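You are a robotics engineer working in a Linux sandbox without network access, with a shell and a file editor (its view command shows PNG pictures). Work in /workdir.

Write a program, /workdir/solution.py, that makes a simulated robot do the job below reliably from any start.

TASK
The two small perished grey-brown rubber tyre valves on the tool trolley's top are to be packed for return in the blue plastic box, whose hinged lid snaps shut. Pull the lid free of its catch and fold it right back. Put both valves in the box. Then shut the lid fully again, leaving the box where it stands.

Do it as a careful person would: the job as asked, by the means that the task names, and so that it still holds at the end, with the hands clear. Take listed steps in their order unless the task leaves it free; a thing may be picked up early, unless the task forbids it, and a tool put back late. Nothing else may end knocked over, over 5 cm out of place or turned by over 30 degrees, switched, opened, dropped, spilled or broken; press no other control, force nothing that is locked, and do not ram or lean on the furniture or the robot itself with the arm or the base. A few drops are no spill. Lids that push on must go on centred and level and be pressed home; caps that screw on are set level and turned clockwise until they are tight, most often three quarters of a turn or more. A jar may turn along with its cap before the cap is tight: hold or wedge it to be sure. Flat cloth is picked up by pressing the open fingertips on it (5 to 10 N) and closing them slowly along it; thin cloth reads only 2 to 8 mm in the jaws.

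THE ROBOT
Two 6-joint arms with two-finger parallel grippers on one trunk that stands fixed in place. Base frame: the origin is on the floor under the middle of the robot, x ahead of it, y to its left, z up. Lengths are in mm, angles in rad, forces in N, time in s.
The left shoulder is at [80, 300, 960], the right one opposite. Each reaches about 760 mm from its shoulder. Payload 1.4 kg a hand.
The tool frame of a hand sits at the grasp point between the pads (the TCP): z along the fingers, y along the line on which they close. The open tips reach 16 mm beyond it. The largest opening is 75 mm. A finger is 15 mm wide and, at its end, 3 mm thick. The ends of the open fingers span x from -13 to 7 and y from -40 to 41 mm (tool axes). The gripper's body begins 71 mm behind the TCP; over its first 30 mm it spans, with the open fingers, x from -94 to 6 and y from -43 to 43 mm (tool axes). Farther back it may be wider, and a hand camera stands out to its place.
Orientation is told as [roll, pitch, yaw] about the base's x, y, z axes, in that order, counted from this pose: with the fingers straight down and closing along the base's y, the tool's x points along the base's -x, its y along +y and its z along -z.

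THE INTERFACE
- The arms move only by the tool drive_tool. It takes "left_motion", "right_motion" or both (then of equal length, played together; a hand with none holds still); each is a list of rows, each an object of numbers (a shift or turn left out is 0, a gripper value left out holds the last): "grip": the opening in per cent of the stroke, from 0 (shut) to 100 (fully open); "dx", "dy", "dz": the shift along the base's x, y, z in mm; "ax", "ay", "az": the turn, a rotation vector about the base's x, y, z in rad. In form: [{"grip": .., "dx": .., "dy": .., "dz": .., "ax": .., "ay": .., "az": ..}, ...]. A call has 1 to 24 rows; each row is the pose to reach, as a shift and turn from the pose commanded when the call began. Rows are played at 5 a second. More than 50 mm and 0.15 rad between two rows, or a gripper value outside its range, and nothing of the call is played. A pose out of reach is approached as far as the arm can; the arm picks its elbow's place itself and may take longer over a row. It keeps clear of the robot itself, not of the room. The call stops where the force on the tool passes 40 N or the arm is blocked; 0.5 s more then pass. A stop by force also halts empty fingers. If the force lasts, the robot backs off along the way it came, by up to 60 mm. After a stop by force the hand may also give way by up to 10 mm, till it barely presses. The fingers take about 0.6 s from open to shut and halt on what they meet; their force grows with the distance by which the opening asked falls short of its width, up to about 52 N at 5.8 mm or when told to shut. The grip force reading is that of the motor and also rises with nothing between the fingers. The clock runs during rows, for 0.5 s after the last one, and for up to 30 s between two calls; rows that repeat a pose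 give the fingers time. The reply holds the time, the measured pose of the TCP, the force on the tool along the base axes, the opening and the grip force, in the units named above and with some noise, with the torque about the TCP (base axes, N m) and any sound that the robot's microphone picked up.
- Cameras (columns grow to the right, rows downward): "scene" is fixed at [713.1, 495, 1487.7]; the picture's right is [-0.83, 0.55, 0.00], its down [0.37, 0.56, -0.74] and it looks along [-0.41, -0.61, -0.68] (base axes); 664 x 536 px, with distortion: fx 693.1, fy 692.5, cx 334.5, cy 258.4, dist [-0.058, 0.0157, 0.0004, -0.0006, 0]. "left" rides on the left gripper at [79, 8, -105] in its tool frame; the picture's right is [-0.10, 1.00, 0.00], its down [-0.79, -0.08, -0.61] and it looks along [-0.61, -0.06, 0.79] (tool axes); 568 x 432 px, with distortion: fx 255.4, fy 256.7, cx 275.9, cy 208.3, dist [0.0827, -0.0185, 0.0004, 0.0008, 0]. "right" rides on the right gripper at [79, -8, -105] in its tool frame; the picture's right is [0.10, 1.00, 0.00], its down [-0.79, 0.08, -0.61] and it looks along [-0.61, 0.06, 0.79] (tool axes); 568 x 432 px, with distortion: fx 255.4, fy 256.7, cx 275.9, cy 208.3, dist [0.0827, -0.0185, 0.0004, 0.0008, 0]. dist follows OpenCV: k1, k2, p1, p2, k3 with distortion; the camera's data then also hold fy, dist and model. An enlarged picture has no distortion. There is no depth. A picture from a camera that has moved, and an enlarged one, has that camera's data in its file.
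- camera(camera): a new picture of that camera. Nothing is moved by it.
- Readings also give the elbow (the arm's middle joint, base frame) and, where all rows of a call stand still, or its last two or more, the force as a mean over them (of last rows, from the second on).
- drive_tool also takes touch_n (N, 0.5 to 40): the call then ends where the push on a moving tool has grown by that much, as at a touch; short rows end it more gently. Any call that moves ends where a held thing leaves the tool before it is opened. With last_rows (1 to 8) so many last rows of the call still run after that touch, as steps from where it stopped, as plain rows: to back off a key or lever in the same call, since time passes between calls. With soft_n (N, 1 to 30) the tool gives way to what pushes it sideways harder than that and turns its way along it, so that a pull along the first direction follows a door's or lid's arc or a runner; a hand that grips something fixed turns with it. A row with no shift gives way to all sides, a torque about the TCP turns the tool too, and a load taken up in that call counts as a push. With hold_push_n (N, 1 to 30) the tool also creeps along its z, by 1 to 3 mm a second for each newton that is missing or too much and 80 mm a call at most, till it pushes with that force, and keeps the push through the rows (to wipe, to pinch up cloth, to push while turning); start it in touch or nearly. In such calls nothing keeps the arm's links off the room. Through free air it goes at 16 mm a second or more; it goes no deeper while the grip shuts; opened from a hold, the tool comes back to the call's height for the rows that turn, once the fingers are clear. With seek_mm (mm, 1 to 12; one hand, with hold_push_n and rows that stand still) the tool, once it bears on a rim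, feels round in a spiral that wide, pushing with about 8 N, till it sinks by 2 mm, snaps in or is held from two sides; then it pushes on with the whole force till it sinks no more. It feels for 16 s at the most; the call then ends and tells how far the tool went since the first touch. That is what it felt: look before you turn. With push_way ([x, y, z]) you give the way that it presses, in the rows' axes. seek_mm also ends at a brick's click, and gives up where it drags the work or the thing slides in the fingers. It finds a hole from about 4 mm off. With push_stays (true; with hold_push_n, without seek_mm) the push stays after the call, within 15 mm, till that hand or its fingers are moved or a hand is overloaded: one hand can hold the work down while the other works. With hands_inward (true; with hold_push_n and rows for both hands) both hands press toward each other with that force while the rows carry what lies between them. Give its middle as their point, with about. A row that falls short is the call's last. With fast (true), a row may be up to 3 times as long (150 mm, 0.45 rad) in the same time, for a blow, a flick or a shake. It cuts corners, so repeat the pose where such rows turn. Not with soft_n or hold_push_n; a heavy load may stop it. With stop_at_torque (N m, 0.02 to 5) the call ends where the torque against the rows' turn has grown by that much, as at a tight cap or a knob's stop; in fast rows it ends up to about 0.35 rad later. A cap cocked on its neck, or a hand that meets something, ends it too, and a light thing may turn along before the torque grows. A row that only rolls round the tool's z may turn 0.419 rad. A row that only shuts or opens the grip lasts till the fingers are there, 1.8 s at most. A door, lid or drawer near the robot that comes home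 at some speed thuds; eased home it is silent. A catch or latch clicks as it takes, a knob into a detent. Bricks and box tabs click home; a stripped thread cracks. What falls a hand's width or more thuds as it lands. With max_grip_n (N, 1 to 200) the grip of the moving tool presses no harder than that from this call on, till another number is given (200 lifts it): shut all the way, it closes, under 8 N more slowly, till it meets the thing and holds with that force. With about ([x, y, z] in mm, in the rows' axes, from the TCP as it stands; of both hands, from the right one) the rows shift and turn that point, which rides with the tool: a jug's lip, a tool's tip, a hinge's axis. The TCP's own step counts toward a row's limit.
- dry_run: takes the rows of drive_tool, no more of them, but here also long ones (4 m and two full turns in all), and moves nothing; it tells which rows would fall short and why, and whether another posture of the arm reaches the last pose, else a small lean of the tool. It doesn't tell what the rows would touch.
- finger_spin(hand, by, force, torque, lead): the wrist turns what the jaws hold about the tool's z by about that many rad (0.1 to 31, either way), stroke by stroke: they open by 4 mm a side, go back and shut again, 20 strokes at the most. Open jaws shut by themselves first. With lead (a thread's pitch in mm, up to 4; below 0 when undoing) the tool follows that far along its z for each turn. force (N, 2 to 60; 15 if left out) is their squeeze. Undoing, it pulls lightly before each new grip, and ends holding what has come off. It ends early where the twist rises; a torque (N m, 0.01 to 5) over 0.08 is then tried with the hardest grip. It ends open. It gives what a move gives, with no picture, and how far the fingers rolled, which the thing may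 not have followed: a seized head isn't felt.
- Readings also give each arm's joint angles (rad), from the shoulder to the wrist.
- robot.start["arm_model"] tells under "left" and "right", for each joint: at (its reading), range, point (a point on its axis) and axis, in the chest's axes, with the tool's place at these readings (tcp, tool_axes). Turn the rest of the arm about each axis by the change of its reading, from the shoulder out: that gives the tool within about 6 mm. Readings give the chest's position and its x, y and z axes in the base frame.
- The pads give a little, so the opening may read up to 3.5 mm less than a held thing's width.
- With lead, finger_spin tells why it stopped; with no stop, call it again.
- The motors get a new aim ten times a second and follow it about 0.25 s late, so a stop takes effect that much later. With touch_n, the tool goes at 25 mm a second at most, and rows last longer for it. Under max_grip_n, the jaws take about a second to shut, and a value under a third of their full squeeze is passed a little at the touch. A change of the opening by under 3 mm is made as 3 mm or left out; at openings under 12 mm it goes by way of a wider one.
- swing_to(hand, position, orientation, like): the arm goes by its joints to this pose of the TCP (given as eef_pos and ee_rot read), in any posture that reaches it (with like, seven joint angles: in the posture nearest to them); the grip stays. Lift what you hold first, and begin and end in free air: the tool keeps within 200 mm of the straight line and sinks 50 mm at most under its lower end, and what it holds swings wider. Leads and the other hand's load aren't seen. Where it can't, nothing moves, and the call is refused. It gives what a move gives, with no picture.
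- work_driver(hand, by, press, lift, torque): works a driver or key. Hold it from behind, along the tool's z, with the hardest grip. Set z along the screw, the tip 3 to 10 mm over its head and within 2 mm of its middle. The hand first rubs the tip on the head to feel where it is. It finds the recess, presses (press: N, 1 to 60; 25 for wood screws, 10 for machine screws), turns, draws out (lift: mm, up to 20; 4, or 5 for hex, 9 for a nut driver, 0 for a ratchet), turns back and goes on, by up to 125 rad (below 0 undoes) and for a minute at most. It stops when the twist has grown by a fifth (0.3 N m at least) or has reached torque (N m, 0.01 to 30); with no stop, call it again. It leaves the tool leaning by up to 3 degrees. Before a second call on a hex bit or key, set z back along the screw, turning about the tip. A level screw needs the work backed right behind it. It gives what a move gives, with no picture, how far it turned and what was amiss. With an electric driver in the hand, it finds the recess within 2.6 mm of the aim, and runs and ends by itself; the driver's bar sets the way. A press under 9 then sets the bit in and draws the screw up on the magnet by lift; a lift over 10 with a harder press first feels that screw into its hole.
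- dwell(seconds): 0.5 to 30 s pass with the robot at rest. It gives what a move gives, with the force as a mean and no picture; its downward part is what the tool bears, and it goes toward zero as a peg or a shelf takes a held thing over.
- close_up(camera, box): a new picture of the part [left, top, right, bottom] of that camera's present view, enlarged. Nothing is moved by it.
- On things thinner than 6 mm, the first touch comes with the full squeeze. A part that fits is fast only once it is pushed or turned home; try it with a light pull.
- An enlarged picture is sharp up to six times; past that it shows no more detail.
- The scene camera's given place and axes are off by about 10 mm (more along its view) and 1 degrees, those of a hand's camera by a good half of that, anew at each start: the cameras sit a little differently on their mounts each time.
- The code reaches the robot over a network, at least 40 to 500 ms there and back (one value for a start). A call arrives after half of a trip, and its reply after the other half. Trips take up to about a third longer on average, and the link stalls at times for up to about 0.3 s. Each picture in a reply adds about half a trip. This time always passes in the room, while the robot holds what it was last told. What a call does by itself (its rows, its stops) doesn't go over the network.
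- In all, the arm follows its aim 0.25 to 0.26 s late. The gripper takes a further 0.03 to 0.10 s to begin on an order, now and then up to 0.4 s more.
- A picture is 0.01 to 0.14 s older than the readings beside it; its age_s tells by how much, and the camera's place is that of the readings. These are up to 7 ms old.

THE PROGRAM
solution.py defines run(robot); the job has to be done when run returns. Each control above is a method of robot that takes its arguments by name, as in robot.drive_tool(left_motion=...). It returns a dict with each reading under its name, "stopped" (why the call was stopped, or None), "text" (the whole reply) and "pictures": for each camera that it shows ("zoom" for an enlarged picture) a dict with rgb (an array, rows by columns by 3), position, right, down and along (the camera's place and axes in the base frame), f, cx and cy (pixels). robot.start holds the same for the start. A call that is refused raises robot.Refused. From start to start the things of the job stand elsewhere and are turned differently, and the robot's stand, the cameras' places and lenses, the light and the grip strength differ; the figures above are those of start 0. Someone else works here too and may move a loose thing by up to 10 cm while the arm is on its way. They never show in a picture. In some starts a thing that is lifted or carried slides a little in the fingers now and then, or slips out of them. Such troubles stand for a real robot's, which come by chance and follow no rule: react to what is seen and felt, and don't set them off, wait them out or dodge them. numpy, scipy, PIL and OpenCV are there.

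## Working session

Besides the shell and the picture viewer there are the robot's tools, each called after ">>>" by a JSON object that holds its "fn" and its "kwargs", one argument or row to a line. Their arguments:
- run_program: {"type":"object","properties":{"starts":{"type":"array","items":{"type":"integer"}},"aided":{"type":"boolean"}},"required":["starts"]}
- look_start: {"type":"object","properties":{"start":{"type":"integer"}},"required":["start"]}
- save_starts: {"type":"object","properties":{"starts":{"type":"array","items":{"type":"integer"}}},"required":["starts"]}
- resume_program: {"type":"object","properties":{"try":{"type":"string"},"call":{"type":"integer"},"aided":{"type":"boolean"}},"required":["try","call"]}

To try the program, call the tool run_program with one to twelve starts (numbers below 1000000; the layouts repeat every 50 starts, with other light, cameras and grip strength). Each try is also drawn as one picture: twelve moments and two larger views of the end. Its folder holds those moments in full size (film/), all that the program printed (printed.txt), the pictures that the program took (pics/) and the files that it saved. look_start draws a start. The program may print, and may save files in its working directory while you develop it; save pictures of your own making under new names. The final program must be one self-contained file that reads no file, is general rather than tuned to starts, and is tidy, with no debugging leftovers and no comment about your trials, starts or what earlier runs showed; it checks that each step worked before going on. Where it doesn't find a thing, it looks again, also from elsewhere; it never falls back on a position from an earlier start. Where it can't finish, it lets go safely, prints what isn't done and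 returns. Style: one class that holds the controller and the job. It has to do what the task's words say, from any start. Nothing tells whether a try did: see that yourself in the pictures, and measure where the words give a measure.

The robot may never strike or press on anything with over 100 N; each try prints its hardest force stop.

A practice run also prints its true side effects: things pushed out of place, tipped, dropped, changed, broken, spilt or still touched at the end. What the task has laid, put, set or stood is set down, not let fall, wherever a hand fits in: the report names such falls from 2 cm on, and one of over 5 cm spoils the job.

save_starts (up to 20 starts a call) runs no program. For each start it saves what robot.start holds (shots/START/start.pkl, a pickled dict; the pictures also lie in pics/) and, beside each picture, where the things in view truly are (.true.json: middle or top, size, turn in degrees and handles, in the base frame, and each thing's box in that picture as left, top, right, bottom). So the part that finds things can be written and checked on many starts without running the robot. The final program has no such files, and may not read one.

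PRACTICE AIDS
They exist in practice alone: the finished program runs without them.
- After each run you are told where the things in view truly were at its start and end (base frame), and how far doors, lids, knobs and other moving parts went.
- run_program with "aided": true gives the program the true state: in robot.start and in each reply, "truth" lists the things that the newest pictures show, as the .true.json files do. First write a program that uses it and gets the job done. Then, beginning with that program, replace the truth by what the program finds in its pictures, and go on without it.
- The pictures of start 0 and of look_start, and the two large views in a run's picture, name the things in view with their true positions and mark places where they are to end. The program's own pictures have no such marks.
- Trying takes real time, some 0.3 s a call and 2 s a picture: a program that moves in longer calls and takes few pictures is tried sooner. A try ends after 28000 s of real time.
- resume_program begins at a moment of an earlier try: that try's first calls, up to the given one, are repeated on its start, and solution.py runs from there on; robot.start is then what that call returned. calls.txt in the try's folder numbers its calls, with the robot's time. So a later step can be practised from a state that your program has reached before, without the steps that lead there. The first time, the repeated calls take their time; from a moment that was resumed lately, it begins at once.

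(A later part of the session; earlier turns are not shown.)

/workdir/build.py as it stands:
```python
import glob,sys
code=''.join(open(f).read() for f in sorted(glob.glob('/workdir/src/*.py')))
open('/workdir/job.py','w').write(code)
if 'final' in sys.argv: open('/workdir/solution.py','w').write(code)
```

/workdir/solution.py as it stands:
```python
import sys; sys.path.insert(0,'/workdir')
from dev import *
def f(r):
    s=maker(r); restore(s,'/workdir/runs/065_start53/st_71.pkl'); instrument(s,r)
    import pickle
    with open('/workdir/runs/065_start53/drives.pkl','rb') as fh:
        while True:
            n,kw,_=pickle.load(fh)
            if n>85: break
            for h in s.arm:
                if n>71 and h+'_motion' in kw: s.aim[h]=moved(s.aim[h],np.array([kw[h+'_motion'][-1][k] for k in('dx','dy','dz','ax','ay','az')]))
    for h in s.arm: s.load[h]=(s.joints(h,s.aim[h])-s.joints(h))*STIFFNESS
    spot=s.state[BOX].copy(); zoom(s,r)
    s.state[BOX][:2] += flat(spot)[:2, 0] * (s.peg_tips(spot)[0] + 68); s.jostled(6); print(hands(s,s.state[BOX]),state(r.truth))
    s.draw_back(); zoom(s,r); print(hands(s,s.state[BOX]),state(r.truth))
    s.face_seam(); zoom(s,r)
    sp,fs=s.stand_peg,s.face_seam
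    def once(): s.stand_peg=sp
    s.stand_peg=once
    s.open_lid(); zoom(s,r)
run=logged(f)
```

```bash
cd /workdir && cat src/40_carry.py src/60_valves.py; cat tmp/devsol.py; cat tmp/sum.sh tmp/lg.sh
```

```text
    # ------------------------------------------------------------------ sliding the box

    def least_tilt(self, hand, place):
        """How far the fingers have to point outward for their tips to reach a place."""
        foot = self.arm[hand]['points'][0]
        key = int(norm(place[:2] - foot[:2]) // 10 + 1) * 10, int(place[2] // 20 + 1) * 20
        if key not in self.tilts:
            at = (foot[0] + key[0], foot[1], key[1])
            self.tilts[key] = next((tilt for tilt in range(-24, 90, 3) if all(
                self.solve(hand, pointing(at, 0, tilt, roll), self.state, margin=0.06)[1] < 1 for roll in (0, 90))), 120)
        return self.tilts[key]

    def within_reach(self, hand, T, point=TIP):
        """The pose, tipped outward about a point of the fingers as far as the arm needs it."""
        place = apply(T, point)
        outward = turn('z', heading(place - self.arm[hand]['points'][0]))
        direction = outward[:3, :3].T @ T[:3, 2]
        lack = self.least_tilt(hand, place) + 4 - np.degrees(np.arctan2(direction[0], -direction[2]))
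        return shift(*place) @ outward @ turn('y', -max(lack, 0)) @ inv(outward) @ shift(*-place) @ T

    def prong(self, hand, spot, hold, away=0.0, up=0.0):
        """Pose of a hand whose shut fingers touch a wall of the box, and the wall's normal. A hold
        names the left hand's wall by its heading, and how far off their middles the walls are touched."""
        side, along = hold
        sign, frame = 1 if hand == LEFT else -1, flat(spot) @ turn('z', side)
        depth, length = (107, 32) if side % 180 else (73, 62)
        place, normal = apply(frame, (sign * (depth + away), along * length, GRIP + up)), sign * frame[:3, 0]
        T = self.within_reach(hand, pointing(place, heading(normal) + 180, 20, sign * 90))
        slope = np.radians(20) + np.arcsin(T[:3, 2] @ normal)
        return shift(*normal * 20 * np.tan(max(slope, 0))) @ T, normal

    def can_squeeze(self, spot, hold):
        for hand in self.arm:
            (T, normal), hover = self.prong(hand, spot, hold), self.prong(hand, spot, hold, 22, 45)[0]
            if T[:3, 2] @ normal > 0.25 or self.clearance(T, box=False) < 10:
                return False
            if not (self.reaches(hand, T, 0.04) and self.reaches(hand, hover, 0.02)):
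                return False
        return True

    @staticmethod
    def way(start, end):
        steps = int(np.ceil(max(norm(end[:2] - start[:2]) / 14, abs(end[2] - start[2]) / 6)))
        return list(np.linspace(start, end, steps + 1)[1:])

    def stroke(self, route):
        """The hold by which the box can be slid farthest along a route, and that part of the route."""
        options = []
        for hold in itertools.product((0, 90, 180, 270), (0, 1)):
            usable = list(itertools.takewhile(lambda spot: self.can_squeeze(spot, hold), route))
            askew = abs(wrap(route[len(usable) // 2][2] + hold[0] - 85))
            options.append((len(usable) * (1 - 0.4 * hold[1]), -askew, hold, usable))
        return max(options, key=lambda option: option[:2])[2:]

    def slide(self, hold, route):
        """Takes the box between the fingertips of both hands and slides it along a route. They hold it by
        friction alone, so it is watched on the way, and let go when they have crept along its walls."""
        def stage(hand, spot, force=0.0, away=0.0, up=0.0):
            T, normal = self.prong(hand, spot, hold, away, up)
            return T, -force * normal

        if not self.approach(route[0], {hand: stage(hand, route[0], 0, 22, 66)[0] for hand in self.arm}, {LEFT: 0, RIGHT: 0}):
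            return
        squeeze, lead, rise = SQUEEZE[hold[0] % 180], np.zeros(3), dict.fromkeys(self.arm, 0.0)
        self.press({hand: [stage(hand, route[0], 0, *at) for at in ((22, 33), (22, 0), (14, 0), (7, 0))]
                    + [stage(hand, route[0], force) for force in np.linspace(0, squeeze, 4)] for hand in self.arm})
        for part in [route[first:first + 2] for first in range(1, len(route), 2)] + [route[-1:]]:
            done = self.press({hand: [stage(hand, spot + lead, squeeze, 0, rise[hand]) for spot in part] for hand in self.arm})
            self.suppose(part[-1], (12, 12, 8))
            if not (done and (self.glance(LEFT) or self.glance(RIGHT))):
                break
            walls = inv(self.box() @ turn('z', hold[0]))
            crept = {hand: apply(walls @ self.tool(hand), TIP) - apply(walls @ stage(hand, self.state[BOX])[0], TIP)
                     for hand in self.arm}
            if any(abs(inward) > 20 or abs(along) > 22 - 10 * hold[1] or up > 16 for inward, along, up in crept.values()):
                break
            lead = np.clip(lead + 0.7 * (part[-1] - self.state[BOX]), -LEAD, LEAD)
            rise = {hand: np.clip(rise[hand] - 0.5 * crept[hand][2], -15, 6) for hand in self.arm}
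        rows = {}
        for hand in self.arm:
            T, normal = self.tool(hand), self.prong(hand, self.state[BOX], hold)[1]
            rows[hand] = ([(T, -force * normal) for force in np.linspace(squeeze, 0, 4)[1:]]
                          + [(shift(*away * normal + up * UP) @ T, np.zeros(3)) for away, up in ((12, 0), (25, 0), (25, 33), (25, 66))])
        self.press(rows)
        self.jostled(10)
        if not self.glance(LEFT, RIGHT):
            self.locate()

    def bring(self, goal, pivot, arrived):
        """Slides the box toward a spot until arrived says so, turning it where pivot has room for that."""
        for _ in range(16):
            spot = self.state[BOX].copy()
            left_to_turn = wrap(goal[2] - spot[2])
            if arrived(spot):
                return True
            corners = [spot, np.r_[goal[:2], spot[2] + left_to_turn]]
            if abs(left_to_turn) > 15:
                corners[1:1] = np.r_[pivot, spot[2]], np.r_[pivot, spot[2] + left_to_turn]
            route = [spot] + [step for a, b in zip(corners, corners[1:]) for step in self.way(a, b)]
            hold, usable = self.stroke(route)
            if len(usable) < 2:
                break
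            self.slide(hold, usable)
        return arrived(self.state[BOX])

    # ------------------------------------------------------------------ the valves

    def loose_valves(self, view):
        """The spots of the valves on the mat in a view: the middle of a pale cone and the heading of the green cap on it."""
        colour = np.log(cv2.GaussianBlur(view['rgb'].astype(np.float32), (0, 0), 0.7) + 12)
        rows, columns = view['hidden'].shape
        colour -= np.median(colour[-rows // 8:, 2 * columns // 5:3 * columns // 5], axis=(0, 1))
        green = colour[..., 1] - colour[..., ::2].max(2)
        labels, count = ndimage.label(ndimage.binary_opening((green > 0.07) & ~view['hidden'], np.ones((2, 2))))
        found = []
        for label in range(1, count + 1):
            cap = self.on_plane(view, np.argwhere(labels == label)[:, ::-1], VALVE_RADIUS)
            if not (4 < np.ptp(cap, axis=0).max() < 26 and self.on_map(self.top, cap.mean(0)[None]) > 0.5):
                continue
            frames = [shift(*cap.mean(0)) @ turn('z', facing) @ shift(along, across)
                      for facing in range(0, 360, 4) for along in (-26, -23.5, -21) for across in (-1.5, 0, 1.5)]
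            cone, around = (self.sample(view, np.array([apply(T, points) for T in frames]), colour[..., 0])
                            for points in (CONE, AROUND_CONE))
            seen = (np.isnan(cone).mean(1) < 0.2) & (np.isnan(around).mean(1) < 0.6)
            if not seen.any():
                continue
            best = np.flatnonzero(seen)[np.argmax(np.nanmean(cone[seen], axis=1) - np.nanmean(around[seen], axis=1))]
            contrast = np.nanpercentile(cone[best], 30) - np.nanpercentile(around[best], 60)
            warmth = np.nanmedian(self.sample(view, apply(frames[best], CONE), colour[..., 0] - colour[..., 2]))
            found.append((contrast, warmth, np.r_[frames[best][:2, 3], heading(frames[best][:2, 0])]))
        valves = []
        for contrast, warmth, spot in sorted(found, key=lambda entry: -entry[0]):
            if contrast > 0.15 and -0.1 < warmth < 0.45 and all(norm(spot[:2] - other[:2]) > 10 for other in valves):
                valves.append(spot)
        return [valve for valve in valves if beside_box(apply(inv(self.box()), (*valve[:2], MAT))) > 0]

    def boxed_valves(self, view):
        """The places of the valves against the box's blue inside in a view; two that touch make a large patch."""
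        red, green, blue = cv2.GaussianBlur(view['rgb'].astype(np.float32), (0, 0), 0.7).transpose(2, 0, 1)
        inside = self.cover(view, [apply(self.box(), outline(7, BRIM))]) & ~view['hidden']
        labels, count = ndimage.label(inside & (blue < np.minimum(1.15 * np.maximum(red, green), 230)))
        places = []
        for label in range(1, count + 1):
            patch = self.on_plane(view, np.argwhere(labels == label)[:, ::-1], FLOOR + VALVE_RADIUS)
            area = len(patch) * (apply(inv(self.eye(view)), patch.mean(0))[2] / view['K'][0, 0]) ** 2
            places += [patch.mean(0)] * np.searchsorted((100, 690), area)
        return places

    def packed_valves(self, expected):
        """The valves that lie in the box; it is looked into from several sides till as many are seen as expected."""
        packed = self.boxed_valves(self.locate())
        for roll, tilt in ((-60, 0), (60, 0), (-100, 16), (100, 16)):
            if len(packed) >= expected:
                break
            self.park(RIGHT)
            view = self.look(LEFT, apply(self.box(), (0, 0, FLOOR)), 330, roll, tilt)
            if self.explain(view, self.lid) > GOOD_FIT:
                packed = max(packed, self.boxed_valves(view), key=len)
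        return packed

    def search_valves(self):
        """Looks over the trolley until valves are seen outside the box, first where the survey saw any.
        That view also brings the map up to date around them."""
        seen = [valve[:2] for view in self.views[::-1] for valve in self.loose_valves(view)]
        middle = GRID[self.top].mean(0)
        places = seen[:1] + [middle + step for step in ((-50, -160), (60, -160), (-90, -20), (70, 0), (-120, -270), (80, -280))]
        self.park(LEFT)
        for roll, place in itertools.product((-50, 40), places):
            view = self.look(RIGHT, (*place, MAT), 340, roll)
            valves = self.loose_valves(view)
            if valves:
                own = np.min([norm(GRID - valve[:2], axis=2) for valve in valves], axis=0) < 38
                self.off_low = ndimage.distance_transform_edt((self.off_low > 0) | own) * CELL
                self.votes = self.votes / 2 + self.against_mat(view, self.bare_mat())
                self.chart_bottle()
                return valves
        return []

    def poised(self, place, posture):
        """Pose of the right hand that pinches at a place. Its posture is the outward and the sideways
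        tilt of the fingers, and their roll."""
        outward, sideways, roll = posture
        return (shift(*place) @ turn('z', heading(place - self.arm[RIGHT]['points'][0])) @ turn('y', -outward)
                @ turn('x', sideways) @ pointing((0, 0, 0), 0, 0, roll, PINCH))

    def postures(self, place, step):
        least = max(self.least_tilt(RIGHT, place) - 3, -8)
        return map(np.array, itertools.product(least + np.array([0, 6, 14]), range(-36, 37, step), range(-108, 109, step)))

    def grasp_for(self, valves, tried):
        """The valve, and the posture, that give the most level and the roomiest grasp."""
        options, fingers = [], hand_points(PICK_GAP)[0]
        tips = fingers[fingers[:, 2] > -5]
        for valve in valves:
            place, axis = np.r_[valve[:2], MAT + VALVE_RADIUS], flat(valve)[:3, 0]
            others = [apply(flat(other) @ shift(z=VALVE_RADIUS), VALVE) for other in valves if other is not valve]
            for posture in self.postures(place, 6):
                T = self.poised(place, posture)
                askew, slope = abs(T[:3, 1] @ axis), abs(T[2, 1])
                if askew > 0.35:
                    continue
                room = min(self.clearance(shift(*-back * T[:3, 2]) @ T, PICK_GAP, sink=40) for back in (0, 50))
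                elbowed = min([norm(apply(T, tips)[:, None] - other, axis=2).min() for other in others] + [8])
                stale = sum(norm(posture - old) < 25 and near(valve, spot, 12) for spot, old in tried)
                options.append((max(28 - room, 0) + max(12 - room, 0) * 3 + 8 - elbowed + 35 * slope + 25 * askew
                                + 10 * (1 + T[2, 2]) + 15 * stale, valve, posture, T))
        for _, valve, posture, T in sorted(options, key=lambda option: option[0]):
            if self.reaches(RIGHT, T, 0.04) and self.reaches(RIGHT, shift(z=50) @ T, 0.0):
                return valve, posture
        raise Failed('a valve lies out of reach')

    def berth_for(self, posture, packed):
        """The place in the box, and the posture, at which the held valve is let go low and about level."""
        options, lowest = [], np.vstack([self.held, *hand_parts(RELEASE_GAP)[:2]])
        for x, y in itertools.product((-25, 0, 25), (-55, -20, 20, 55)):
            place = apply(self.box(), (x, y, FLOOR))
            crowded = sum(max(55 - norm(place[:2] - valve[:2]), 0) for valve in packed)
            for new in self.postures(place, 18):
                T = self.poised(place, new)
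                height = place[2] - apply(T, lowest)[:, 2].min()
                cost = height + crowded + 0.4 * np.ptp(apply(T, self.held)[:, 2]) + 0.02 * abs(new - posture).sum()
                options += [(cost + more - 0.6 * room, room, place + (height + more) * UP, new)
                            for more in (0, 5, 10, 16, 24) for room in (7, 15)]
        for _, room, place, new in sorted(options, key=lambda option: option[0]):
            T = self.poised(place, new)
            if self.clearance(T, RELEASE_GAP, sink=40) > room and self.reaches(RIGHT, T, 0.04):
                return place, new
        raise Failed('the inside of the box is out of reach')

    def holding(self):
        if self.gap(RIGHT) < 3:
            self.held = None
        return self.held is not None

    def pick_valve(self, valves, tried):
        """Takes one of the valves between the right fingers; returns the place and posture of the grasp."""
        for _ in range(3):
            planned, posture = self.grasp_for(valves, tried)
            T = self.poised(np.r_[planned[:2], MAT + VALVE_RADIUS], posture)
            self.travel({RIGHT: T @ shift(z=-65)}, {RIGHT: PICK_GAP})
            valves = self.loose_valves(self.picture(RIGHT))
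            valve = next((valve for valve in valves if near(valve, planned, 26)), None)
            if valve is not None or not valves:
                break
        tried.append((planned, posture))
        if valve is None:
            return None
        place = np.r_[valve[:2], MAT + VALVE_RADIUS]
        T = self.poised(place, posture)
        if self.move(RIGHT, T @ shift(z=-40), T @ shift(z=-20), stride=12, within=1.5) and self.press(
                {RIGHT: [(T @ shift(z=-back), -force * UP) for back, force in ((13, 0), (6, 0), (0, 0), (0, 2.5))]}):
            self.press({RIGHT: [(T, -4 * UP)]}, {RIGHT: 0}, rest=6, max_grip_n=25)
            self.held = apply(inv(T) @ flat(valve) @ shift(z=VALVE_RADIUS), VALVE)
        self.press({RIGHT: [(shift(z=up) @ T @ shift(z=-up), np.zeros(3)) for up in (0, 5, 10, 15)]})
        if self.holding():
            return place, posture
        self.move(RIGHT, shift(z=30) @ T @ shift(z=-60))
        return None

    def carry(self, start, end):
        """Carries the valve from over one place and posture to over another, as low as the things allow."""
        steps = int(max(norm(end[0] - start[0]) / 22, abs(end[1] - start[1]).max() / 4)) + 2
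        routes = []
        for least in (0, 110, TALL + 30):
            route = []
            for share in np.linspace(0, 1, steps):
                place = start[0] + share * (end[0] - start[0])
                posture = start[1] + np.clip(1.4 * share - 0.3, 0, 1) * (end[1] - start[1])
                height = max(least, np.interp(beside_box(apply(inv(self.box()), place)), (45, 100), (BRIM + 24, BRIM)))
                posture[0] = max(posture[0], self.least_tilt(RIGHT, np.r_[place[:2], MAT + height + 10]) + 2)
                T = self.poised(place, posture)
                route.append(shift(z=MAT + height - apply(T, self.held)[:, 2].min()) @ T)
            routes.append((min(*[self.clearance(T, 16) for T in route], 5), -least, route))
        return self.move(RIGHT, *max(routes, key=lambda option: option[:2])[2], stride=24)

    def release(self, T):
        """Lowers the held valve to a pose, lets go of it and draws the fingers back."""
        self.move(RIGHT, shift(z=12) @ T, stride=14)
        if self.holding():
            self.move(RIGHT, T, stride=5, rest=1)
        self.held = None
        self.press({RIGHT: [(T, np.zeros(3))]}, {RIGHT: RELEASE_GAP}, rest=2, max_grip_n=200)
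        self.move(RIGHT, T @ shift(z=-25), shift(z=85) @ T @ shift(z=-40), stride=14)

    def lay_valve(self, grasp, packed):
        """Sets the held valve down in the box, which the left camera watches meanwhile."""
        for _ in range(3):
            spot, berth = self.state[BOX].copy(), self.berth_for(grasp[1], packed)
            arrived = self.carry(grasp, berth)
            if not self.holding():
                self.move(RIGHT, shift(z=70) @ self.tool(RIGHT))
                return
            if arrived and self.explain(self.picture(LEFT), self.lid) > FAIR_FIT and near(self.state[BOX], spot, 16):
                self.release(self.poised(*berth))
                return
            self.move(RIGHT, shift(z=50) @ self.tool(RIGHT))
            self.locate()
            self.park(LEFT)
            self.travel({RIGHT: shift(z=70) @ self.poised(*grasp)})
        raise Failed('a valve could not be brought over the box')

    def pack_valves(self):
        packed, tried = [], []
        for _ in range(9):
            valves = self.search_valves()
            grasp = self.pick_valve(valves, tried) if valves else None
            if grasp:
                self.lay_valve(grasp, packed)
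            if grasp or not valves:
                packed = self.packed_valves(len(packed) + 1)
            if len(packed) >= 2:
                return
            if not valves:
                break
        raise Failed(f'{len(packed)} of 2 are seen in the box')

import sys; sys.path.insert(0,'/workdir')
from dev import *
run=logged(full)
#!/bin/bash
# short account of the runs of a batch
for d in /workdir/runs/$1_*; do b=$(basename $d); echo "--- $b"; ./lg.sh $b | grep -v " lean " | grep -v "^ g " | grep -v "^ slide" | grep -E "!!|Not done|slide|spring|slip_under|raise_lid|tip_lid|lower_lid|press_lid|pick_valve|packed_v|work_spot|Error|^end" | grep -v "heard: click" | sed -E 's/ sd \[[^]]*\]//; s/ tilt \[0\]//; s/ t[0-9]+\]/]/; s/ V \[\[.*//; s/\| err [^|]*\|//; s/, .\.\x27//' | cut -c1-${C:-110}; done
#!/bin/bash
sed -E 's/R tip//; s/gap 0.0//; s/\.0,/,/g; s/ +/ /g; s/\[ /[/g; s/\. / /g; s/\.\]/]/g; s/\| L tip/|L/; s/est err/err/; s/ -> \|/ |/; s/-> True/ok/; s/ True / /' /workdir/runs/$1/log.txt | cut -c1-${W:-175}
```

```bash
cd /workdir && python build.py && cp tmp/devsol.py solution.py
```

```text
(no output)
```

>>> {"fn": "run_program", "kwargs": {
  "starts": [53,69,100,64,65,67,68,70,71,72,73,78],
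  "aided": true
}}

```text
start 53: the program ran to its end; ended at 329 s after 202 calls; force stops 1, the hardest at 40 N; side effects: none; picture: runs/070_start53/film.png
truly, at the start (base frame, mm): lunch box lid middle [461.0, 204.0, 837.0], turned to -0.0 degrees (shut 0.0, open 105.0); perished snap-in valve middle [523.0, -100.0, 779.0], turned -133.0 degrees; perished snap-in valve middle [523.0, -149.0, 779.0], turned -172.0 degrees; leak finder bottle middle [520.0, -245.0, 865.0], turned -110.0 degrees; lunch box middle [459.0, 206.0, 791.0], turned 53.0 degrees; fire hose nozzle middle [670.0, -465.0, 975.0], turned -90.0 degrees; paste brush middle [643.0, -73.0, 778.0], turned -98.0 degrees; sockets drawer middle [488.0, 45.0, 676.0], slid to 0.0 (shut 0.0, open 349.0); spanners drawer middle [488.0, 45.0, 601.0], slid to 0.0 (shut 0.0, open 349.0); long tyre lever middle [740.0, 45.0, 777.0], turned -88.0 degrees
truly, at the end (base frame, mm): lunch box lid middle [460.0, 199.0, 837.0], turned to -0.0 degrees (shut 0.0, open 105.0); leak finder bottle middle [520.0, -245.0, 865.0], turned -110.0 degrees; lunch box middle [458.0, 200.0, 791.0], turned 53.0 degrees
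truly, parts that move: lunch box lid turns from 0 (shut) to 105 (open) degrees: -0 at the start, -0 to 105 on the way, -0 at the end; sockets drawer slides from 0 (shut) to 349 (open) mm: 0 at the start, 0 to 0 on the way, 0 at the end; spanners drawer slides from 0 (shut) to 349 (open) mm: 0 at the start, 0 to 0 on the way, 0 at the end; valves drawer slides from 0 (shut) to 349 (open) mm: 0 at the start, 0 to 0 on the way, 0 at the end; air tools drawer slides from 0 (shut) to 349 (open) mm: 0 at the start, 0 to 0 on the way, 0 at the end; purple hub ring drawer slides from 0 (shut) to 120 (open) mm: 0 at the start, 0 to 0 on the way, 0 at the end; found parts drawer slides from 0 (shut) to 120 (open) mm: 0 at the start, 0 to 0 on the way, 0 at the end; old nuts drawer slides from 0 (shut) to 120 (open) mm: 0 at the start, 0 to 0 on the way, 0 at the end
end 202 BOX [458. 200. -37.] tilt [0] LID [-0.0]

start 69: the program ran to its end; ended at 342 s after 208 calls; force stops 1, the hardest at 40 N; side effects: none; picture: runs/070_start69/film.png
truly, at the start (base frame, mm): lunch box lid middle [441.0, 75.0, 837.0], turned to -0.0 degrees (shut 0.0, open 105.0); perished snap-in valve middle [523.0, -100.0, 779.0], turned -133.0 degrees; perished snap-in valve middle [523.0, -149.0, 779.0], turned -172.0 degrees; leak finder bottle middle [520.0, -245.0, 865.0], turned -110.0 degrees; lunch box middle [444.0, 74.0, 791.0], turned -107.0 degrees; fire hose nozzle middle [670.0, -465.0, 975.0], turned -90.0 degrees; sockets drawer middle [488.0, 45.0, 676.0], slid to 0.0 (shut 0.0, open 349.0); paste brush middle [643.0, -73.0, 778.0], turned -98.0 degrees; spanners drawer middle [488.0, 45.0, 601.0], slid to 0.0 (shut 0.0, open 349.0); long tyre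 lever middle [740.0, 45.0, 777.0], turned -88.0 degrees
truly, at the end (base frame, mm): lunch box lid middle [446.0, 74.0, 837.0], turned to -0.0 degrees (shut 0.0, open 105.0); leak finder bottle middle [520.0, -245.0, 865.0], turned -110.0 degrees; lunch box middle [448.0, 74.0, 791.0], turned -107.0 degrees
truly, parts that move: lunch box lid turns from 0 (shut) to 105 (open) degrees: -0 at the start, -0 to 105 on the way, -0 at the end; sockets drawer slides from 0 (shut) to 349 (open) mm: 0 at the start, 0 to 0 on the way, 0 at the end; spanners drawer slides from 0 (shut) to 349 (open) mm: 0 at the start, 0 to 0 on the way, 0 at the end; valves drawer slides from 0 (shut) to 349 (open) mm: 0 at the start, 0 to 0 on the way, 0 at the end; air tools drawer slides from 0 (shut) to 349 (open) mm: 0 at the start, 0 to 0 on the way, 0 at the end; found parts drawer slides from 0 (shut) to 120 (open) mm: 0 at the start, 0 to 0 on the way, 0 at the end
end 208 BOX [448.  74. 163.] tilt [0] LID [-0.0]

start 100: the program ran to its end; ended at 273 s after 173 calls; force stops 0; side effects: none; picture: runs/070_start100/film.png
truly, at the start (base frame, mm): lunch box lid middle [470.0, 136.0, 837.0], turned to -0.0 degrees (shut 0.0, open 105.0); perished snap-in valve middle [523.0, -150.0, 779.0], turned -133.0 degrees; perished snap-in valve middle [523.0, -199.0, 779.0], turned -172.0 degrees; leak finder bottle middle [520.0, -295.0, 865.0], turned -110.0 degrees; lunch box middle [470.0, 139.0, 791.0], turned 2.0 degrees; paste brush middle [643.0, -123.0, 778.0], turned -98.0 degrees; fire hose nozzle middle [670.0, -515.0, 975.0], turned -90.0 degrees; sockets drawer middle [488.0, -5.0, 676.0], slid to 0.0 (shut 0.0, open 349.0); spanners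 drawer middle [488.0, -5.0, 601.0], slid to 0.0 (shut 0.0, open 349.0)
truly, at the end (base frame, mm): lunch box lid middle [471.0, 139.0, 837.0], turned to -0.0 degrees (shut 0.0, open 105.0); leak finder bottle middle [520.0, -295.0, 865.0], turned -110.0 degrees; lunch box middle [471.0, 141.0, 791.0], turned 2.0 degrees
truly, parts that move: lunch box lid turns from 0 (shut) to 105 (open) degrees: -0 at the start, -0 to 105 on the way, -0 at the end; sockets drawer slides from 0 (shut) to 349 (open) mm: 0 at the start, 0 to 0 on the way, 0 at the end; spanners drawer slides from 0 (shut) to 349 (open) mm: 0 at the start, 0 to 0 on the way, 0 at the end; valves drawer slides from 0 (shut) to 349 (open) mm: 0 at the start, 0 to 0 on the way, 0 at the end; air tools drawer slides from 0 (shut) to 349 (open) mm: 0 at the start, 0 to 0 on the way, 0 at the end; found parts drawer slides from 0 (shut) to 120 (open) mm: 0 at the start, 0 to 0 on the way, 0 at the end; small tube patch drawer slides from 0 (shut) to 120 (open) mm: 0 at the start, 0 to 0 on the way, 0 at the end; purple hub ring drawer slides from 0 (shut) to 120 (open) mm: 0 at the start, 0 to 0 on the way, 0 at the end
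end 173 BOX [471. 141. -88.] tilt [0] LID [-0.0]

start 64: the program ran to its end; ended at 374 s after 232 calls; force stops 0; side effects: none; picture: runs/070_start64/film.png
truly, at the start (base frame, mm): lunch box lid middle [486.0, 192.0, 837.0], turned to -0.0 degrees (shut 0.0, open 105.0); perished snap-in valve middle [523.0, -100.0, 779.0], turned -133.0 degrees; perished snap-in valve middle [523.0, -149.0, 779.0], turned -172.0 degrees; leak finder bottle middle [520.0, -245.0, 865.0], turned -110.0 degrees; lunch box middle [484.0, 193.0, 791.0], turned 64.0 degrees; fire hose nozzle middle [670.0, -465.0, 975.0], turned -90.0 degrees; sockets drawer middle [488.0, 45.0, 676.0], slid to 0.0 (shut 0.0, open 349.0); paste brush middle [643.0, -73.0, 778.0], turned -98.0 degrees; spanners drawer middle [488.0, 45.0, 601.0], slid to 0.0 (shut 0.0, open 349.0); long tyre lever middle [740.0, 45.0, 777.0], turned -88.0 degrees
truly, at the end (base frame, mm): lunch box lid middle [490.0, 194.0, 837.0], turned to -0.0 degrees (shut 0.0, open 105.0); leak finder bottle middle [520.0, -245.0, 865.0], turned -110.0 degrees; lunch box middle [488.0, 195.0, 791.0], turned 61.0 degrees
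truly, parts that move: lunch box lid turns from 0 (shut) to 105 (open) degrees: -0 at the start, -0 to 105 on the way, -0 at the end; sockets drawer slides from 0 (shut) to 349 (open) mm: 0 at the start, 0 to 0 on the way, 0 at the end; spanners drawer slides from 0 (shut) to 349 (open) mm: 0 at the start, 0 to 0 on the way, 0 at the end; valves drawer slides from 0 (shut) to 349 (open) mm: 0 at the start, 0 to 0 on the way, 0 at the end; air tools drawer slides from 0 (shut) to 349 (open) mm: 0 at the start, 0 to 0 on the way, 0 at the end; found parts drawer slides from 0 (shut) to 120 (open) mm: 0 at the start, 0 to 0 on the way, 0 at the end
end 232 BOX [488. 195. -29.] tilt [0] LID [-0.0]

start 65: the program ran to its end; ended at 505 s after 400 calls; force stops 0; side effects: none; picture: runs/070_start65/film.png
truly, at the start (base frame, mm): lunch box lid middle [470.0, 237.0, 837.0], turned to -0.0 degrees (shut 0.0, open 105.0); perished snap-in valve middle [523.0, -100.0, 779.0], turned -133.0 degrees; perished snap-in valve middle [523.0, -149.0, 779.0], turned -172.0 degrees; leak finder bottle middle [520.0, -245.0, 865.0], turned -110.0 degrees; lunch box middle [470.0, 234.0, 791.0], turned 171.0 degrees; sockets drawer middle [488.0, 45.0, 676.0], slid to 0.0 (shut 0.0, open 349.0); paste brush middle [643.0, -73.0, 778.0], turned -98.0 degrees; spanners drawer middle [488.0, 45.0, 601.0], slid to 0.0 (shut 0.0, open 349.0); long tyre lever middle [740.0, 45.0, 777.0], turned -88.0 degrees
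truly, at the end (base frame, mm): lunch box lid middle [470.0, 237.0, 837.0], turned to -0.0 degrees (shut 0.0, open 105.0); leak finder bottle middle [520.0, -245.0, 865.0], turned -110.0 degrees; lunch box middle [469.0, 234.0, 791.0], turned 172.0 degrees
truly, parts that move: lunch box lid turns from 0 (shut) to 105 (open) degrees: -0 at the start, -0 to 105 on the way, -0 at the end; sockets drawer slides from 0 (shut) to 349 (open) mm: 0 at the start, 0 to 0 on the way, 0 at the end; spanners drawer slides from 0 (shut) to 349 (open) mm: 0 at the start, 0 to 0 on the way, 0 at the end; valves drawer slides from 0 (shut) to 349 (open) mm: 0 at the start, 0 to 0 on the way, 0 at the end; found parts drawer slides from 0 (shut) to 120 (open) mm: 0 at the start, 0 to 0 on the way, 0 at the end; air tools drawer slides from 0 (shut) to 349 (open) mm: 0 at the start, 0 to 0 on the way, 0 at the end; green air seal drawer slides from 0 (shut) to 120 (open) mm: -0 at the start, -0 to -0 on the way, -0 at the end; purple hub ring drawer slides from 0 (shut) to 120 (open) mm: 0 at the start, 0 to 0 on the way, 0 at the end
end 400 BOX [469. 234.  82.] tilt [0] LID [-0.0]

start 67: the program ran to its end; ended at 399 s after 222 calls; force stops 0; side effects: none; picture: runs/070_start67/film.png
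truly, at the start (base frame, mm): lunch box lid middle [500.0, 50.0, 837.0], turned to -0.0 degrees (shut 0.0, open 105.0); perished snap-in valve middle [523.0, -150.0, 779.0], turned -133.0 degrees; perished snap-in valve middle [523.0, -199.0, 779.0], turned -172.0 degrees; leak finder bottle middle [520.0, -295.0, 865.0], turned -110.0 degrees; lunch box middle [498.0, 49.0, 791.0], turned 112.0 degrees; paste brush middle [643.0, -123.0, 778.0], turned -98.0 degrees; sockets drawer middle [488.0, -5.0, 676.0], slid to 0.0 (shut 0.0, open 349.0); spanners drawer middle [488.0, -5.0, 601.0], slid to 0.0 (shut 0.0, open 349.0)
truly, at the end (base frame, mm): lunch box lid middle [503.0, 55.0, 837.0], turned to -0.0 degrees (shut 0.0, open 105.0); leak finder bottle middle [520.0, -295.0, 865.0], turned -110.0 degrees
truly, parts that move: lunch box lid turns from 0 (shut) to 105 (open) degrees: -0 at the start, -0 to 105 on the way, -0 at the end; sockets drawer slides from 0 (shut) to 349 (open) mm: 0 at the start, 0 to 0 on the way, 0 at the end; spanners drawer slides from 0 (shut) to 349 (open) mm: 0 at the start, 0 to 0 on the way, 0 at the end; valves drawer slides from 0 (shut) to 349 (open) mm: 0 at the start, 0 to 0 on the way, 0 at the end; air tools drawer slides from 0 (shut) to 349 (open) mm: 0 at the start, 0 to 0 on the way, 0 at the end; found parts drawer slides from 0 (shut) to 120 (open) mm: 0 at the start, 0 to 0 on the way, 0 at the end; green air seal drawer slides from 0 (shut) to 120 (open) mm: -0 at the start, -0 to -0 on the way, -0 at the end
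end 222 BOX None tilt [] LID [-0.0]

start 68: the program ran to its end; ended at 352 s after 250 calls; force stops 0; side effects: none; picture: runs/070_start68/film.png
truly, at the start (base frame, mm): lunch box lid middle [467.0, 130.0, 837.0], turned to -0.0 degrees (shut 0.0, open 105.0); perished snap-in valve middle [523.0, -150.0, 779.0], turned -133.0 degrees; leak finder bottle middle [520.0, -295.0, 865.0], turned -110.0 degrees; lunch box middle [468.0, 127.0, 791.0], turned -161.0 degrees; paste brush middle [643.0, -123.0, 778.0], turned -98.0 degrees; fire hose nozzle middle [670.0, -515.0, 975.0], turned -90.0 degrees; sockets drawer middle [488.0, -5.0, 676.0], slid to 0.0 (shut 0.0, open 349.0); spanners drawer middle [488.0, -5.0, 601.0], slid to 0.0 (shut 0.0, open 349.0)
truly, at the end (base frame, mm): lunch box lid middle [472.0, 128.0, 837.0], turned to -0.0 degrees (shut 0.0, open 105.0); leak finder bottle middle [520.0, -295.0, 865.0], turned -110.0 degrees; lunch box middle [473.0, 125.0, 791.0], turned -162.0 degrees
truly, parts that move: lunch box lid turns from 0 (shut) to 105 (open) degrees: -0 at the start, -0 to 105 on the way, -0 at the end; sockets drawer slides from 0 (shut) to 349 (open) mm: 0 at the start, 0 to 0 on the way, 0 at the end; spanners drawer slides from 0 (shut) to 349 (open) mm: 0 at the start, 0 to 0 on the way, 0 at the end; valves drawer slides from 0 (shut) to 349 (open) mm: 0 at the start, 0 to 0 on the way, 0 at the end; air tools drawer slides from 0 (shut) to 349 (open) mm: 0 at the start, 0 to 0 on the way, 0 at the end; found parts drawer slides from 0 (shut) to 120 (open) mm: 0 at the start, 0 to 0 on the way, 0 at the end; old nuts drawer slides from 0 (shut) to 120 (open) mm: 0 at the start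, 0 to 0 on the way, 0 at the end
end 250 BOX [473. 125. 108.] tilt [0] LID [-0.0]

start 70: the program ran to its end; ended at 352 s after 238 calls; force stops 0; side effects: none; picture: runs/070_start70/film.png
truly, at the start (base frame, mm): lunch box lid middle [518.0, 19.0, 837.0], turned to -0.0 degrees (shut 0.0, open 105.0); perished snap-in valve middle [573.0, -150.0, 779.0], turned -133.0 degrees; perished snap-in valve middle [573.0, -199.0, 779.0], turned -172.0 degrees; leak finder bottle middle [570.0, -295.0, 865.0], turned -110.0 degrees; lunch box middle [515.0, 19.0, 791.0], turned 98.0 degrees; paste brush middle [693.0, -123.0, 778.0], turned -98.0 degrees; sockets drawer middle [538.0, -5.0, 676.0], slid to 0.0 (shut 0.0, open 349.0); spanners drawer middle [538.0, -5.0, 601.0], slid to 0.0 (shut 0.0, open 349.0)
truly, at the end (base frame, mm): lunch box lid middle [518.0, 23.0, 837.0], turned to -0.0 degrees (shut 0.0, open 105.0); leak finder bottle middle [570.0, -295.0, 865.0], turned -110.0 degrees
truly, parts that move: lunch box lid turns from 0 (shut) to 105 (open) degrees: -0 at the start, -0 to 105 on the way, -0 at the end; sockets drawer slides from 0 (shut) to 349 (open) mm: 0 at the start, 0 to 0 on the way, 0 at the end; spanners drawer slides from 0 (shut) to 349 (open) mm: 0 at the start, 0 to 0 on the way, 0 at the end; valves drawer slides from 0 (shut) to 349 (open) mm: 0 at the start, 0 to 0 on the way, 0 at the end; air tools drawer slides from 0 (shut) to 349 (open) mm: 0 at the start, 0 to 0 on the way, 0 at the end; found parts drawer slides from 0 (shut) to 120 (open) mm: 0 at the start, 0 to 0 on the way, 0 at the end; green air seal drawer slides from 0 (shut) to 120 (open) mm: -0 at the start, -0 to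 -0 on the way, -0 at the end
end 238 BOX None tilt [] LID [-0.0]

start 71: the program ran to its end; ended at 318 s after 188 calls; force stops 1, the hardest at 40 N; side effects: none; picture: runs/070_start71/film.png
truly, at the start (base frame, mm): lunch box lid middle [504.0, 226.0, 837.0], turned to -0.0 degrees (shut 0.0, open 105.0); perished snap-in valve middle [523.0, -100.0, 779.0], turned -133.0 degrees; perished snap-in valve middle [523.0, -149.0, 779.0], turned -172.0 degrees; leak finder bottle middle [520.0, -245.0, 865.0], turned -110.0 degrees; lunch box middle [504.0, 229.0, 791.0], turned 0.0 degrees; sockets drawer middle [488.0, 45.0, 676.0], slid to 0.0 (shut 0.0, open 349.0); paste brush middle [643.0, -73.0, 778.0], turned -98.0 degrees; spanners drawer middle [488.0, 45.0, 601.0], slid to 0.0 (shut 0.0, open 349.0); long tyre lever middle [740.0, 45.0, 777.0], turned -88.0 degrees
truly, at the end (base frame, mm): lunch box lid middle [503.0, 228.0, 837.0], turned to -0.0 degrees (shut 0.0, open 105.0); leak finder bottle middle [520.0, -245.0, 865.0], turned -110.0 degrees; lunch box middle [503.0, 231.0, 791.0], turned 0.0 degrees
truly, parts that move: lunch box lid turns from 0 (shut) to 105 (open) degrees: -0 at the start, -0 to 105 on the way, -0 at the end; sockets drawer slides from 0 (shut) to 349 (open) mm: 0 at the start, 0 to 0 on the way, 0 at the end; spanners drawer slides from 0 (shut) to 349 (open) mm: 0 at the start, 0 to 0 on the way, 0 at the end; valves drawer slides from 0 (shut) to 349 (open) mm: 0 at the start, 0 to 0 on the way, 0 at the end; found parts drawer slides from 0 (shut) to 120 (open) mm: 0 at the start, 0 to 0 on the way, 0 at the end; air tools drawer slides from 0 (shut) to 349 (open) mm: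 0 at the start, 0 to 0 on the way, 0 at the end; green air seal drawer slides from 0 (shut) to 120 (open) mm: -0 at the start, -0 to -0 on the way, -0 at the end; purple hub ring drawer slides from 0 (shut) to 120 (open) mm: 0 at the start, 0 to 0 on the way, 0 at the end
end 188 BOX [503. 231. -90.] tilt [0] LID [-0.0]

start 72: the program ran to its end; ended at 309 s after 183 calls; force stops 0; side effects: none; picture: runs/070_start72/film.png
truly, at the start (base frame, mm): lunch box lid middle [477.0, 276.0, 837.0], turned to -0.0 degrees (shut 0.0, open 105.0); perished snap-in valve middle [473.0, -50.0, 779.0], turned -133.0 degrees; perished snap-in valve middle [473.0, -99.0, 779.0], turned -172.0 degrees; leak finder bottle middle [470.0, -195.0, 865.0], turned -110.0 degrees; lunch box middle [479.0, 278.0, 791.0], turned -45.0 degrees; sockets drawer middle [438.0, 95.0, 676.0], slid to 0.0 (shut 0.0, open 349.0); paste brush middle [593.0, -23.0, 778.0], turned -98.0 degrees; spanners drawer middle [438.0, 95.0, 601.0], slid to 0.0 (shut 0.0, open 349.0); long tyre lever middle [690.0, 95.0, 777.0], turned -88.0 degrees; fire hose door middle [551.0, -584.0, 1152.0], turned to 0.0 degrees (shut 0.0, open 70.0); valves drawer middle [431.0, 95.0, 510.0], slid to 0.0 (shut 0.0, open 349.0)
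truly, at the end (base frame, mm): lunch box lid middle [479.0, 277.0, 837.0], turned to -0.0 degrees (shut 0.0, open 105.0); leak finder bottle middle [470.0, -195.0, 865.0], turned -110.0 degrees; lunch box middle [481.0, 279.0, 791.0], turned -46.0 degrees; fire hose door middle [551.0, -584.0, 1152.0], turned to 0.0 degrees (shut 0.0, open 70.0)
truly, parts that move: lunch box lid turns from 0 (shut) to 105 (open) degrees: -0 at the start, -0 to 105 on the way, -0 at the end; sockets drawer slides from 0 (shut) to 349 (open) mm: 0 at the start, 0 to 0 on the way, 0 at the end; spanners drawer slides from 0 (shut) to 349 (open) mm: 0 at the start, 0 to 0 on the way, 0 at the end; fire hose door turns from 0 (shut) to 70 (open) degrees: 0 at the start, 0 to 0 on the way, 0 at the end; valves drawer slides from 0 (shut) to 349 (open) mm: 0 at the start, 0 to 0 on the way, 0 at the end; found parts drawer slides from 0 (shut) to 120 (open) mm: 0 at the start, 0 to 0 on the way, 0 at the end; green air seal drawer slides from 0 (shut) to 120 (open) mm: -0 at the start, -0 to -0 on the way, -0 at the end; air tools drawer slides from 0 (shut) to 349 (open) mm: 0 at the start, 0 to 0 on the way, 0 at the end
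end 183 BOX [ 481.  279. -136.] tilt [0] LID [-0.0]

start 73: the program ran to its end; ended at 367 s after 255 calls; force stops 0; side effects: none; picture: runs/070_start73/film.png
truly, at the start (base frame, mm): lunch box lid middle [522.0, 242.0, 837.0], turned to -0.0 degrees (shut 0.0, open 105.0); perished snap-in valve middle [523.0, -100.0, 779.0], turned -133.0 degrees; perished snap-in valve middle [523.0, -149.0, 779.0], turned -172.0 degrees; leak finder bottle middle [520.0, -245.0, 865.0], turned -110.0 degrees; lunch box middle [520.0, 241.0, 791.0], turned 124.0 degrees; sockets drawer middle [488.0, 45.0, 676.0], slid to 0.0 (shut 0.0, open 349.0); paste brush middle [643.0, -73.0, 778.0], turned -98.0 degrees; spanners drawer middle [488.0, 45.0, 601.0], slid to 0.0 (shut 0.0, open 349.0); long tyre lever middle [740.0, 45.0, 777.0], turned -88.0 degrees
truly, at the end (base frame, mm): lunch box lid middle [520.0, 242.0, 837.0], turned to -0.0 degrees (shut 0.0, open 105.0); leak finder bottle middle [520.0, -245.0, 865.0], turned -110.0 degrees; lunch box middle [518.0, 241.0, 791.0], turned 127.0 degrees
truly, parts that move: lunch box lid turns from 0 (shut) to 105 (open) degrees: -0 at the start, -0 to 105 on the way, -0 at the end; sockets drawer slides from 0 (shut) to 349 (open) mm: 0 at the start, 0 to 0 on the way, 0 at the end; spanners drawer slides from 0 (shut) to 349 (open) mm: 0 at the start, 0 to 0 on the way, 0 at the end; valves drawer slides from 0 (shut) to 349 (open) mm: 0 at the start, 0 to 0 on the way, 0 at the end; found parts drawer slides from 0 (shut) to 120 (open) mm: 0 at the start, 0 to 0 on the way, 0 at the end; green air seal drawer slides from 0 (shut) to 120 (open) mm: -0 at the start, -0 to -0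 on the way, -0 at the end; purple hub ring drawer slides from 0 (shut) to 120 (open) mm: 0 at the start, 0 to 0 on the way, 0 at the end; air tools drawer slides from 0 (shut) to 349 (open) mm: 0 at the start, 0 to 0 on the way, 0 at the end
end 255 BOX [518. 241.  37.] tilt [0] LID [-0.0]

start 78: the program ran to its end; ended at 343 s after 191 calls; force stops 1, the hardest at 40 N; side effects: none; picture: runs/070_start78/film.png
truly, at the start (base frame, mm): lunch box lid middle [525.0, 114.0, 837.0], turned to -0.0 degrees (shut 0.0, open 105.0); perished snap-in valve middle [473.0, -150.0, 779.0], turned -133.0 degrees; perished snap-in valve middle [473.0, -199.0, 779.0], turned -172.0 degrees; leak finder bottle middle [470.0, -295.0, 865.0], turned -110.0 degrees; lunch box middle [525.0, 117.0, 791.0], turned 5.0 degrees; paste brush middle [593.0, -123.0, 778.0], turned -98.0 degrees; sockets drawer middle [438.0, -5.0, 676.0], slid to 0.0 (shut 0.0, open 349.0); spanners drawer middle [438.0, -5.0, 601.0], slid to 0.0 (shut 0.0, open 349.0); long tyre lever middle [690.0, -5.0, 777.0], turned -88.0 degrees
truly, at the end (base frame, mm): lunch box lid middle [523.0, 113.0, 837.0], turned to -0.0 degrees (shut 0.0, open 105.0); leak finder bottle middle [470.0, -295.0, 865.0], turned -110.0 degrees; lunch box middle [523.0, 115.0, 791.0], turned 6.0 degrees; paste brush middle [593.0, -123.0, 778.0], turned -98.0 degrees
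truly, parts that move: lunch box lid turns from 0 (shut) to 105 (open) degrees: -0 at the start, -0 to 105 on the way, -0 at the end; sockets drawer slides from 0 (shut) to 349 (open) mm: 0 at the start, 0 to 0 on the way, 0 at the end; spanners drawer slides from 0 (shut) to 349 (open) mm: 0 at the start, 0 to 0 on the way, 0 at the end; valves drawer slides from 0 (shut) to 349 (open) mm: 0 at the start, 0 to 0 on the way, 0 at the end; found parts drawer slides from 0 (shut) to 120 (open) mm: 0 at the start, 0 to 0 on the way, 0 at the end; green air seal drawer slides from 0 (shut) to 120 (open) mm: -0 at the start, -0 to -0 on the way, -0 at the end; purple hub ring drawer slides from 0 (shut) to 120 (open) mm: 0 at the start, 0 to 0 on the way, 0 at the end; small tube patch drawer slides from 0 (shut) to 120 (open) mm: 0 at the start, 0 to 0 on the way, 0 at the end
end 191 BOX [523. 115. -84.] tilt [0] LID [-0.0]
```

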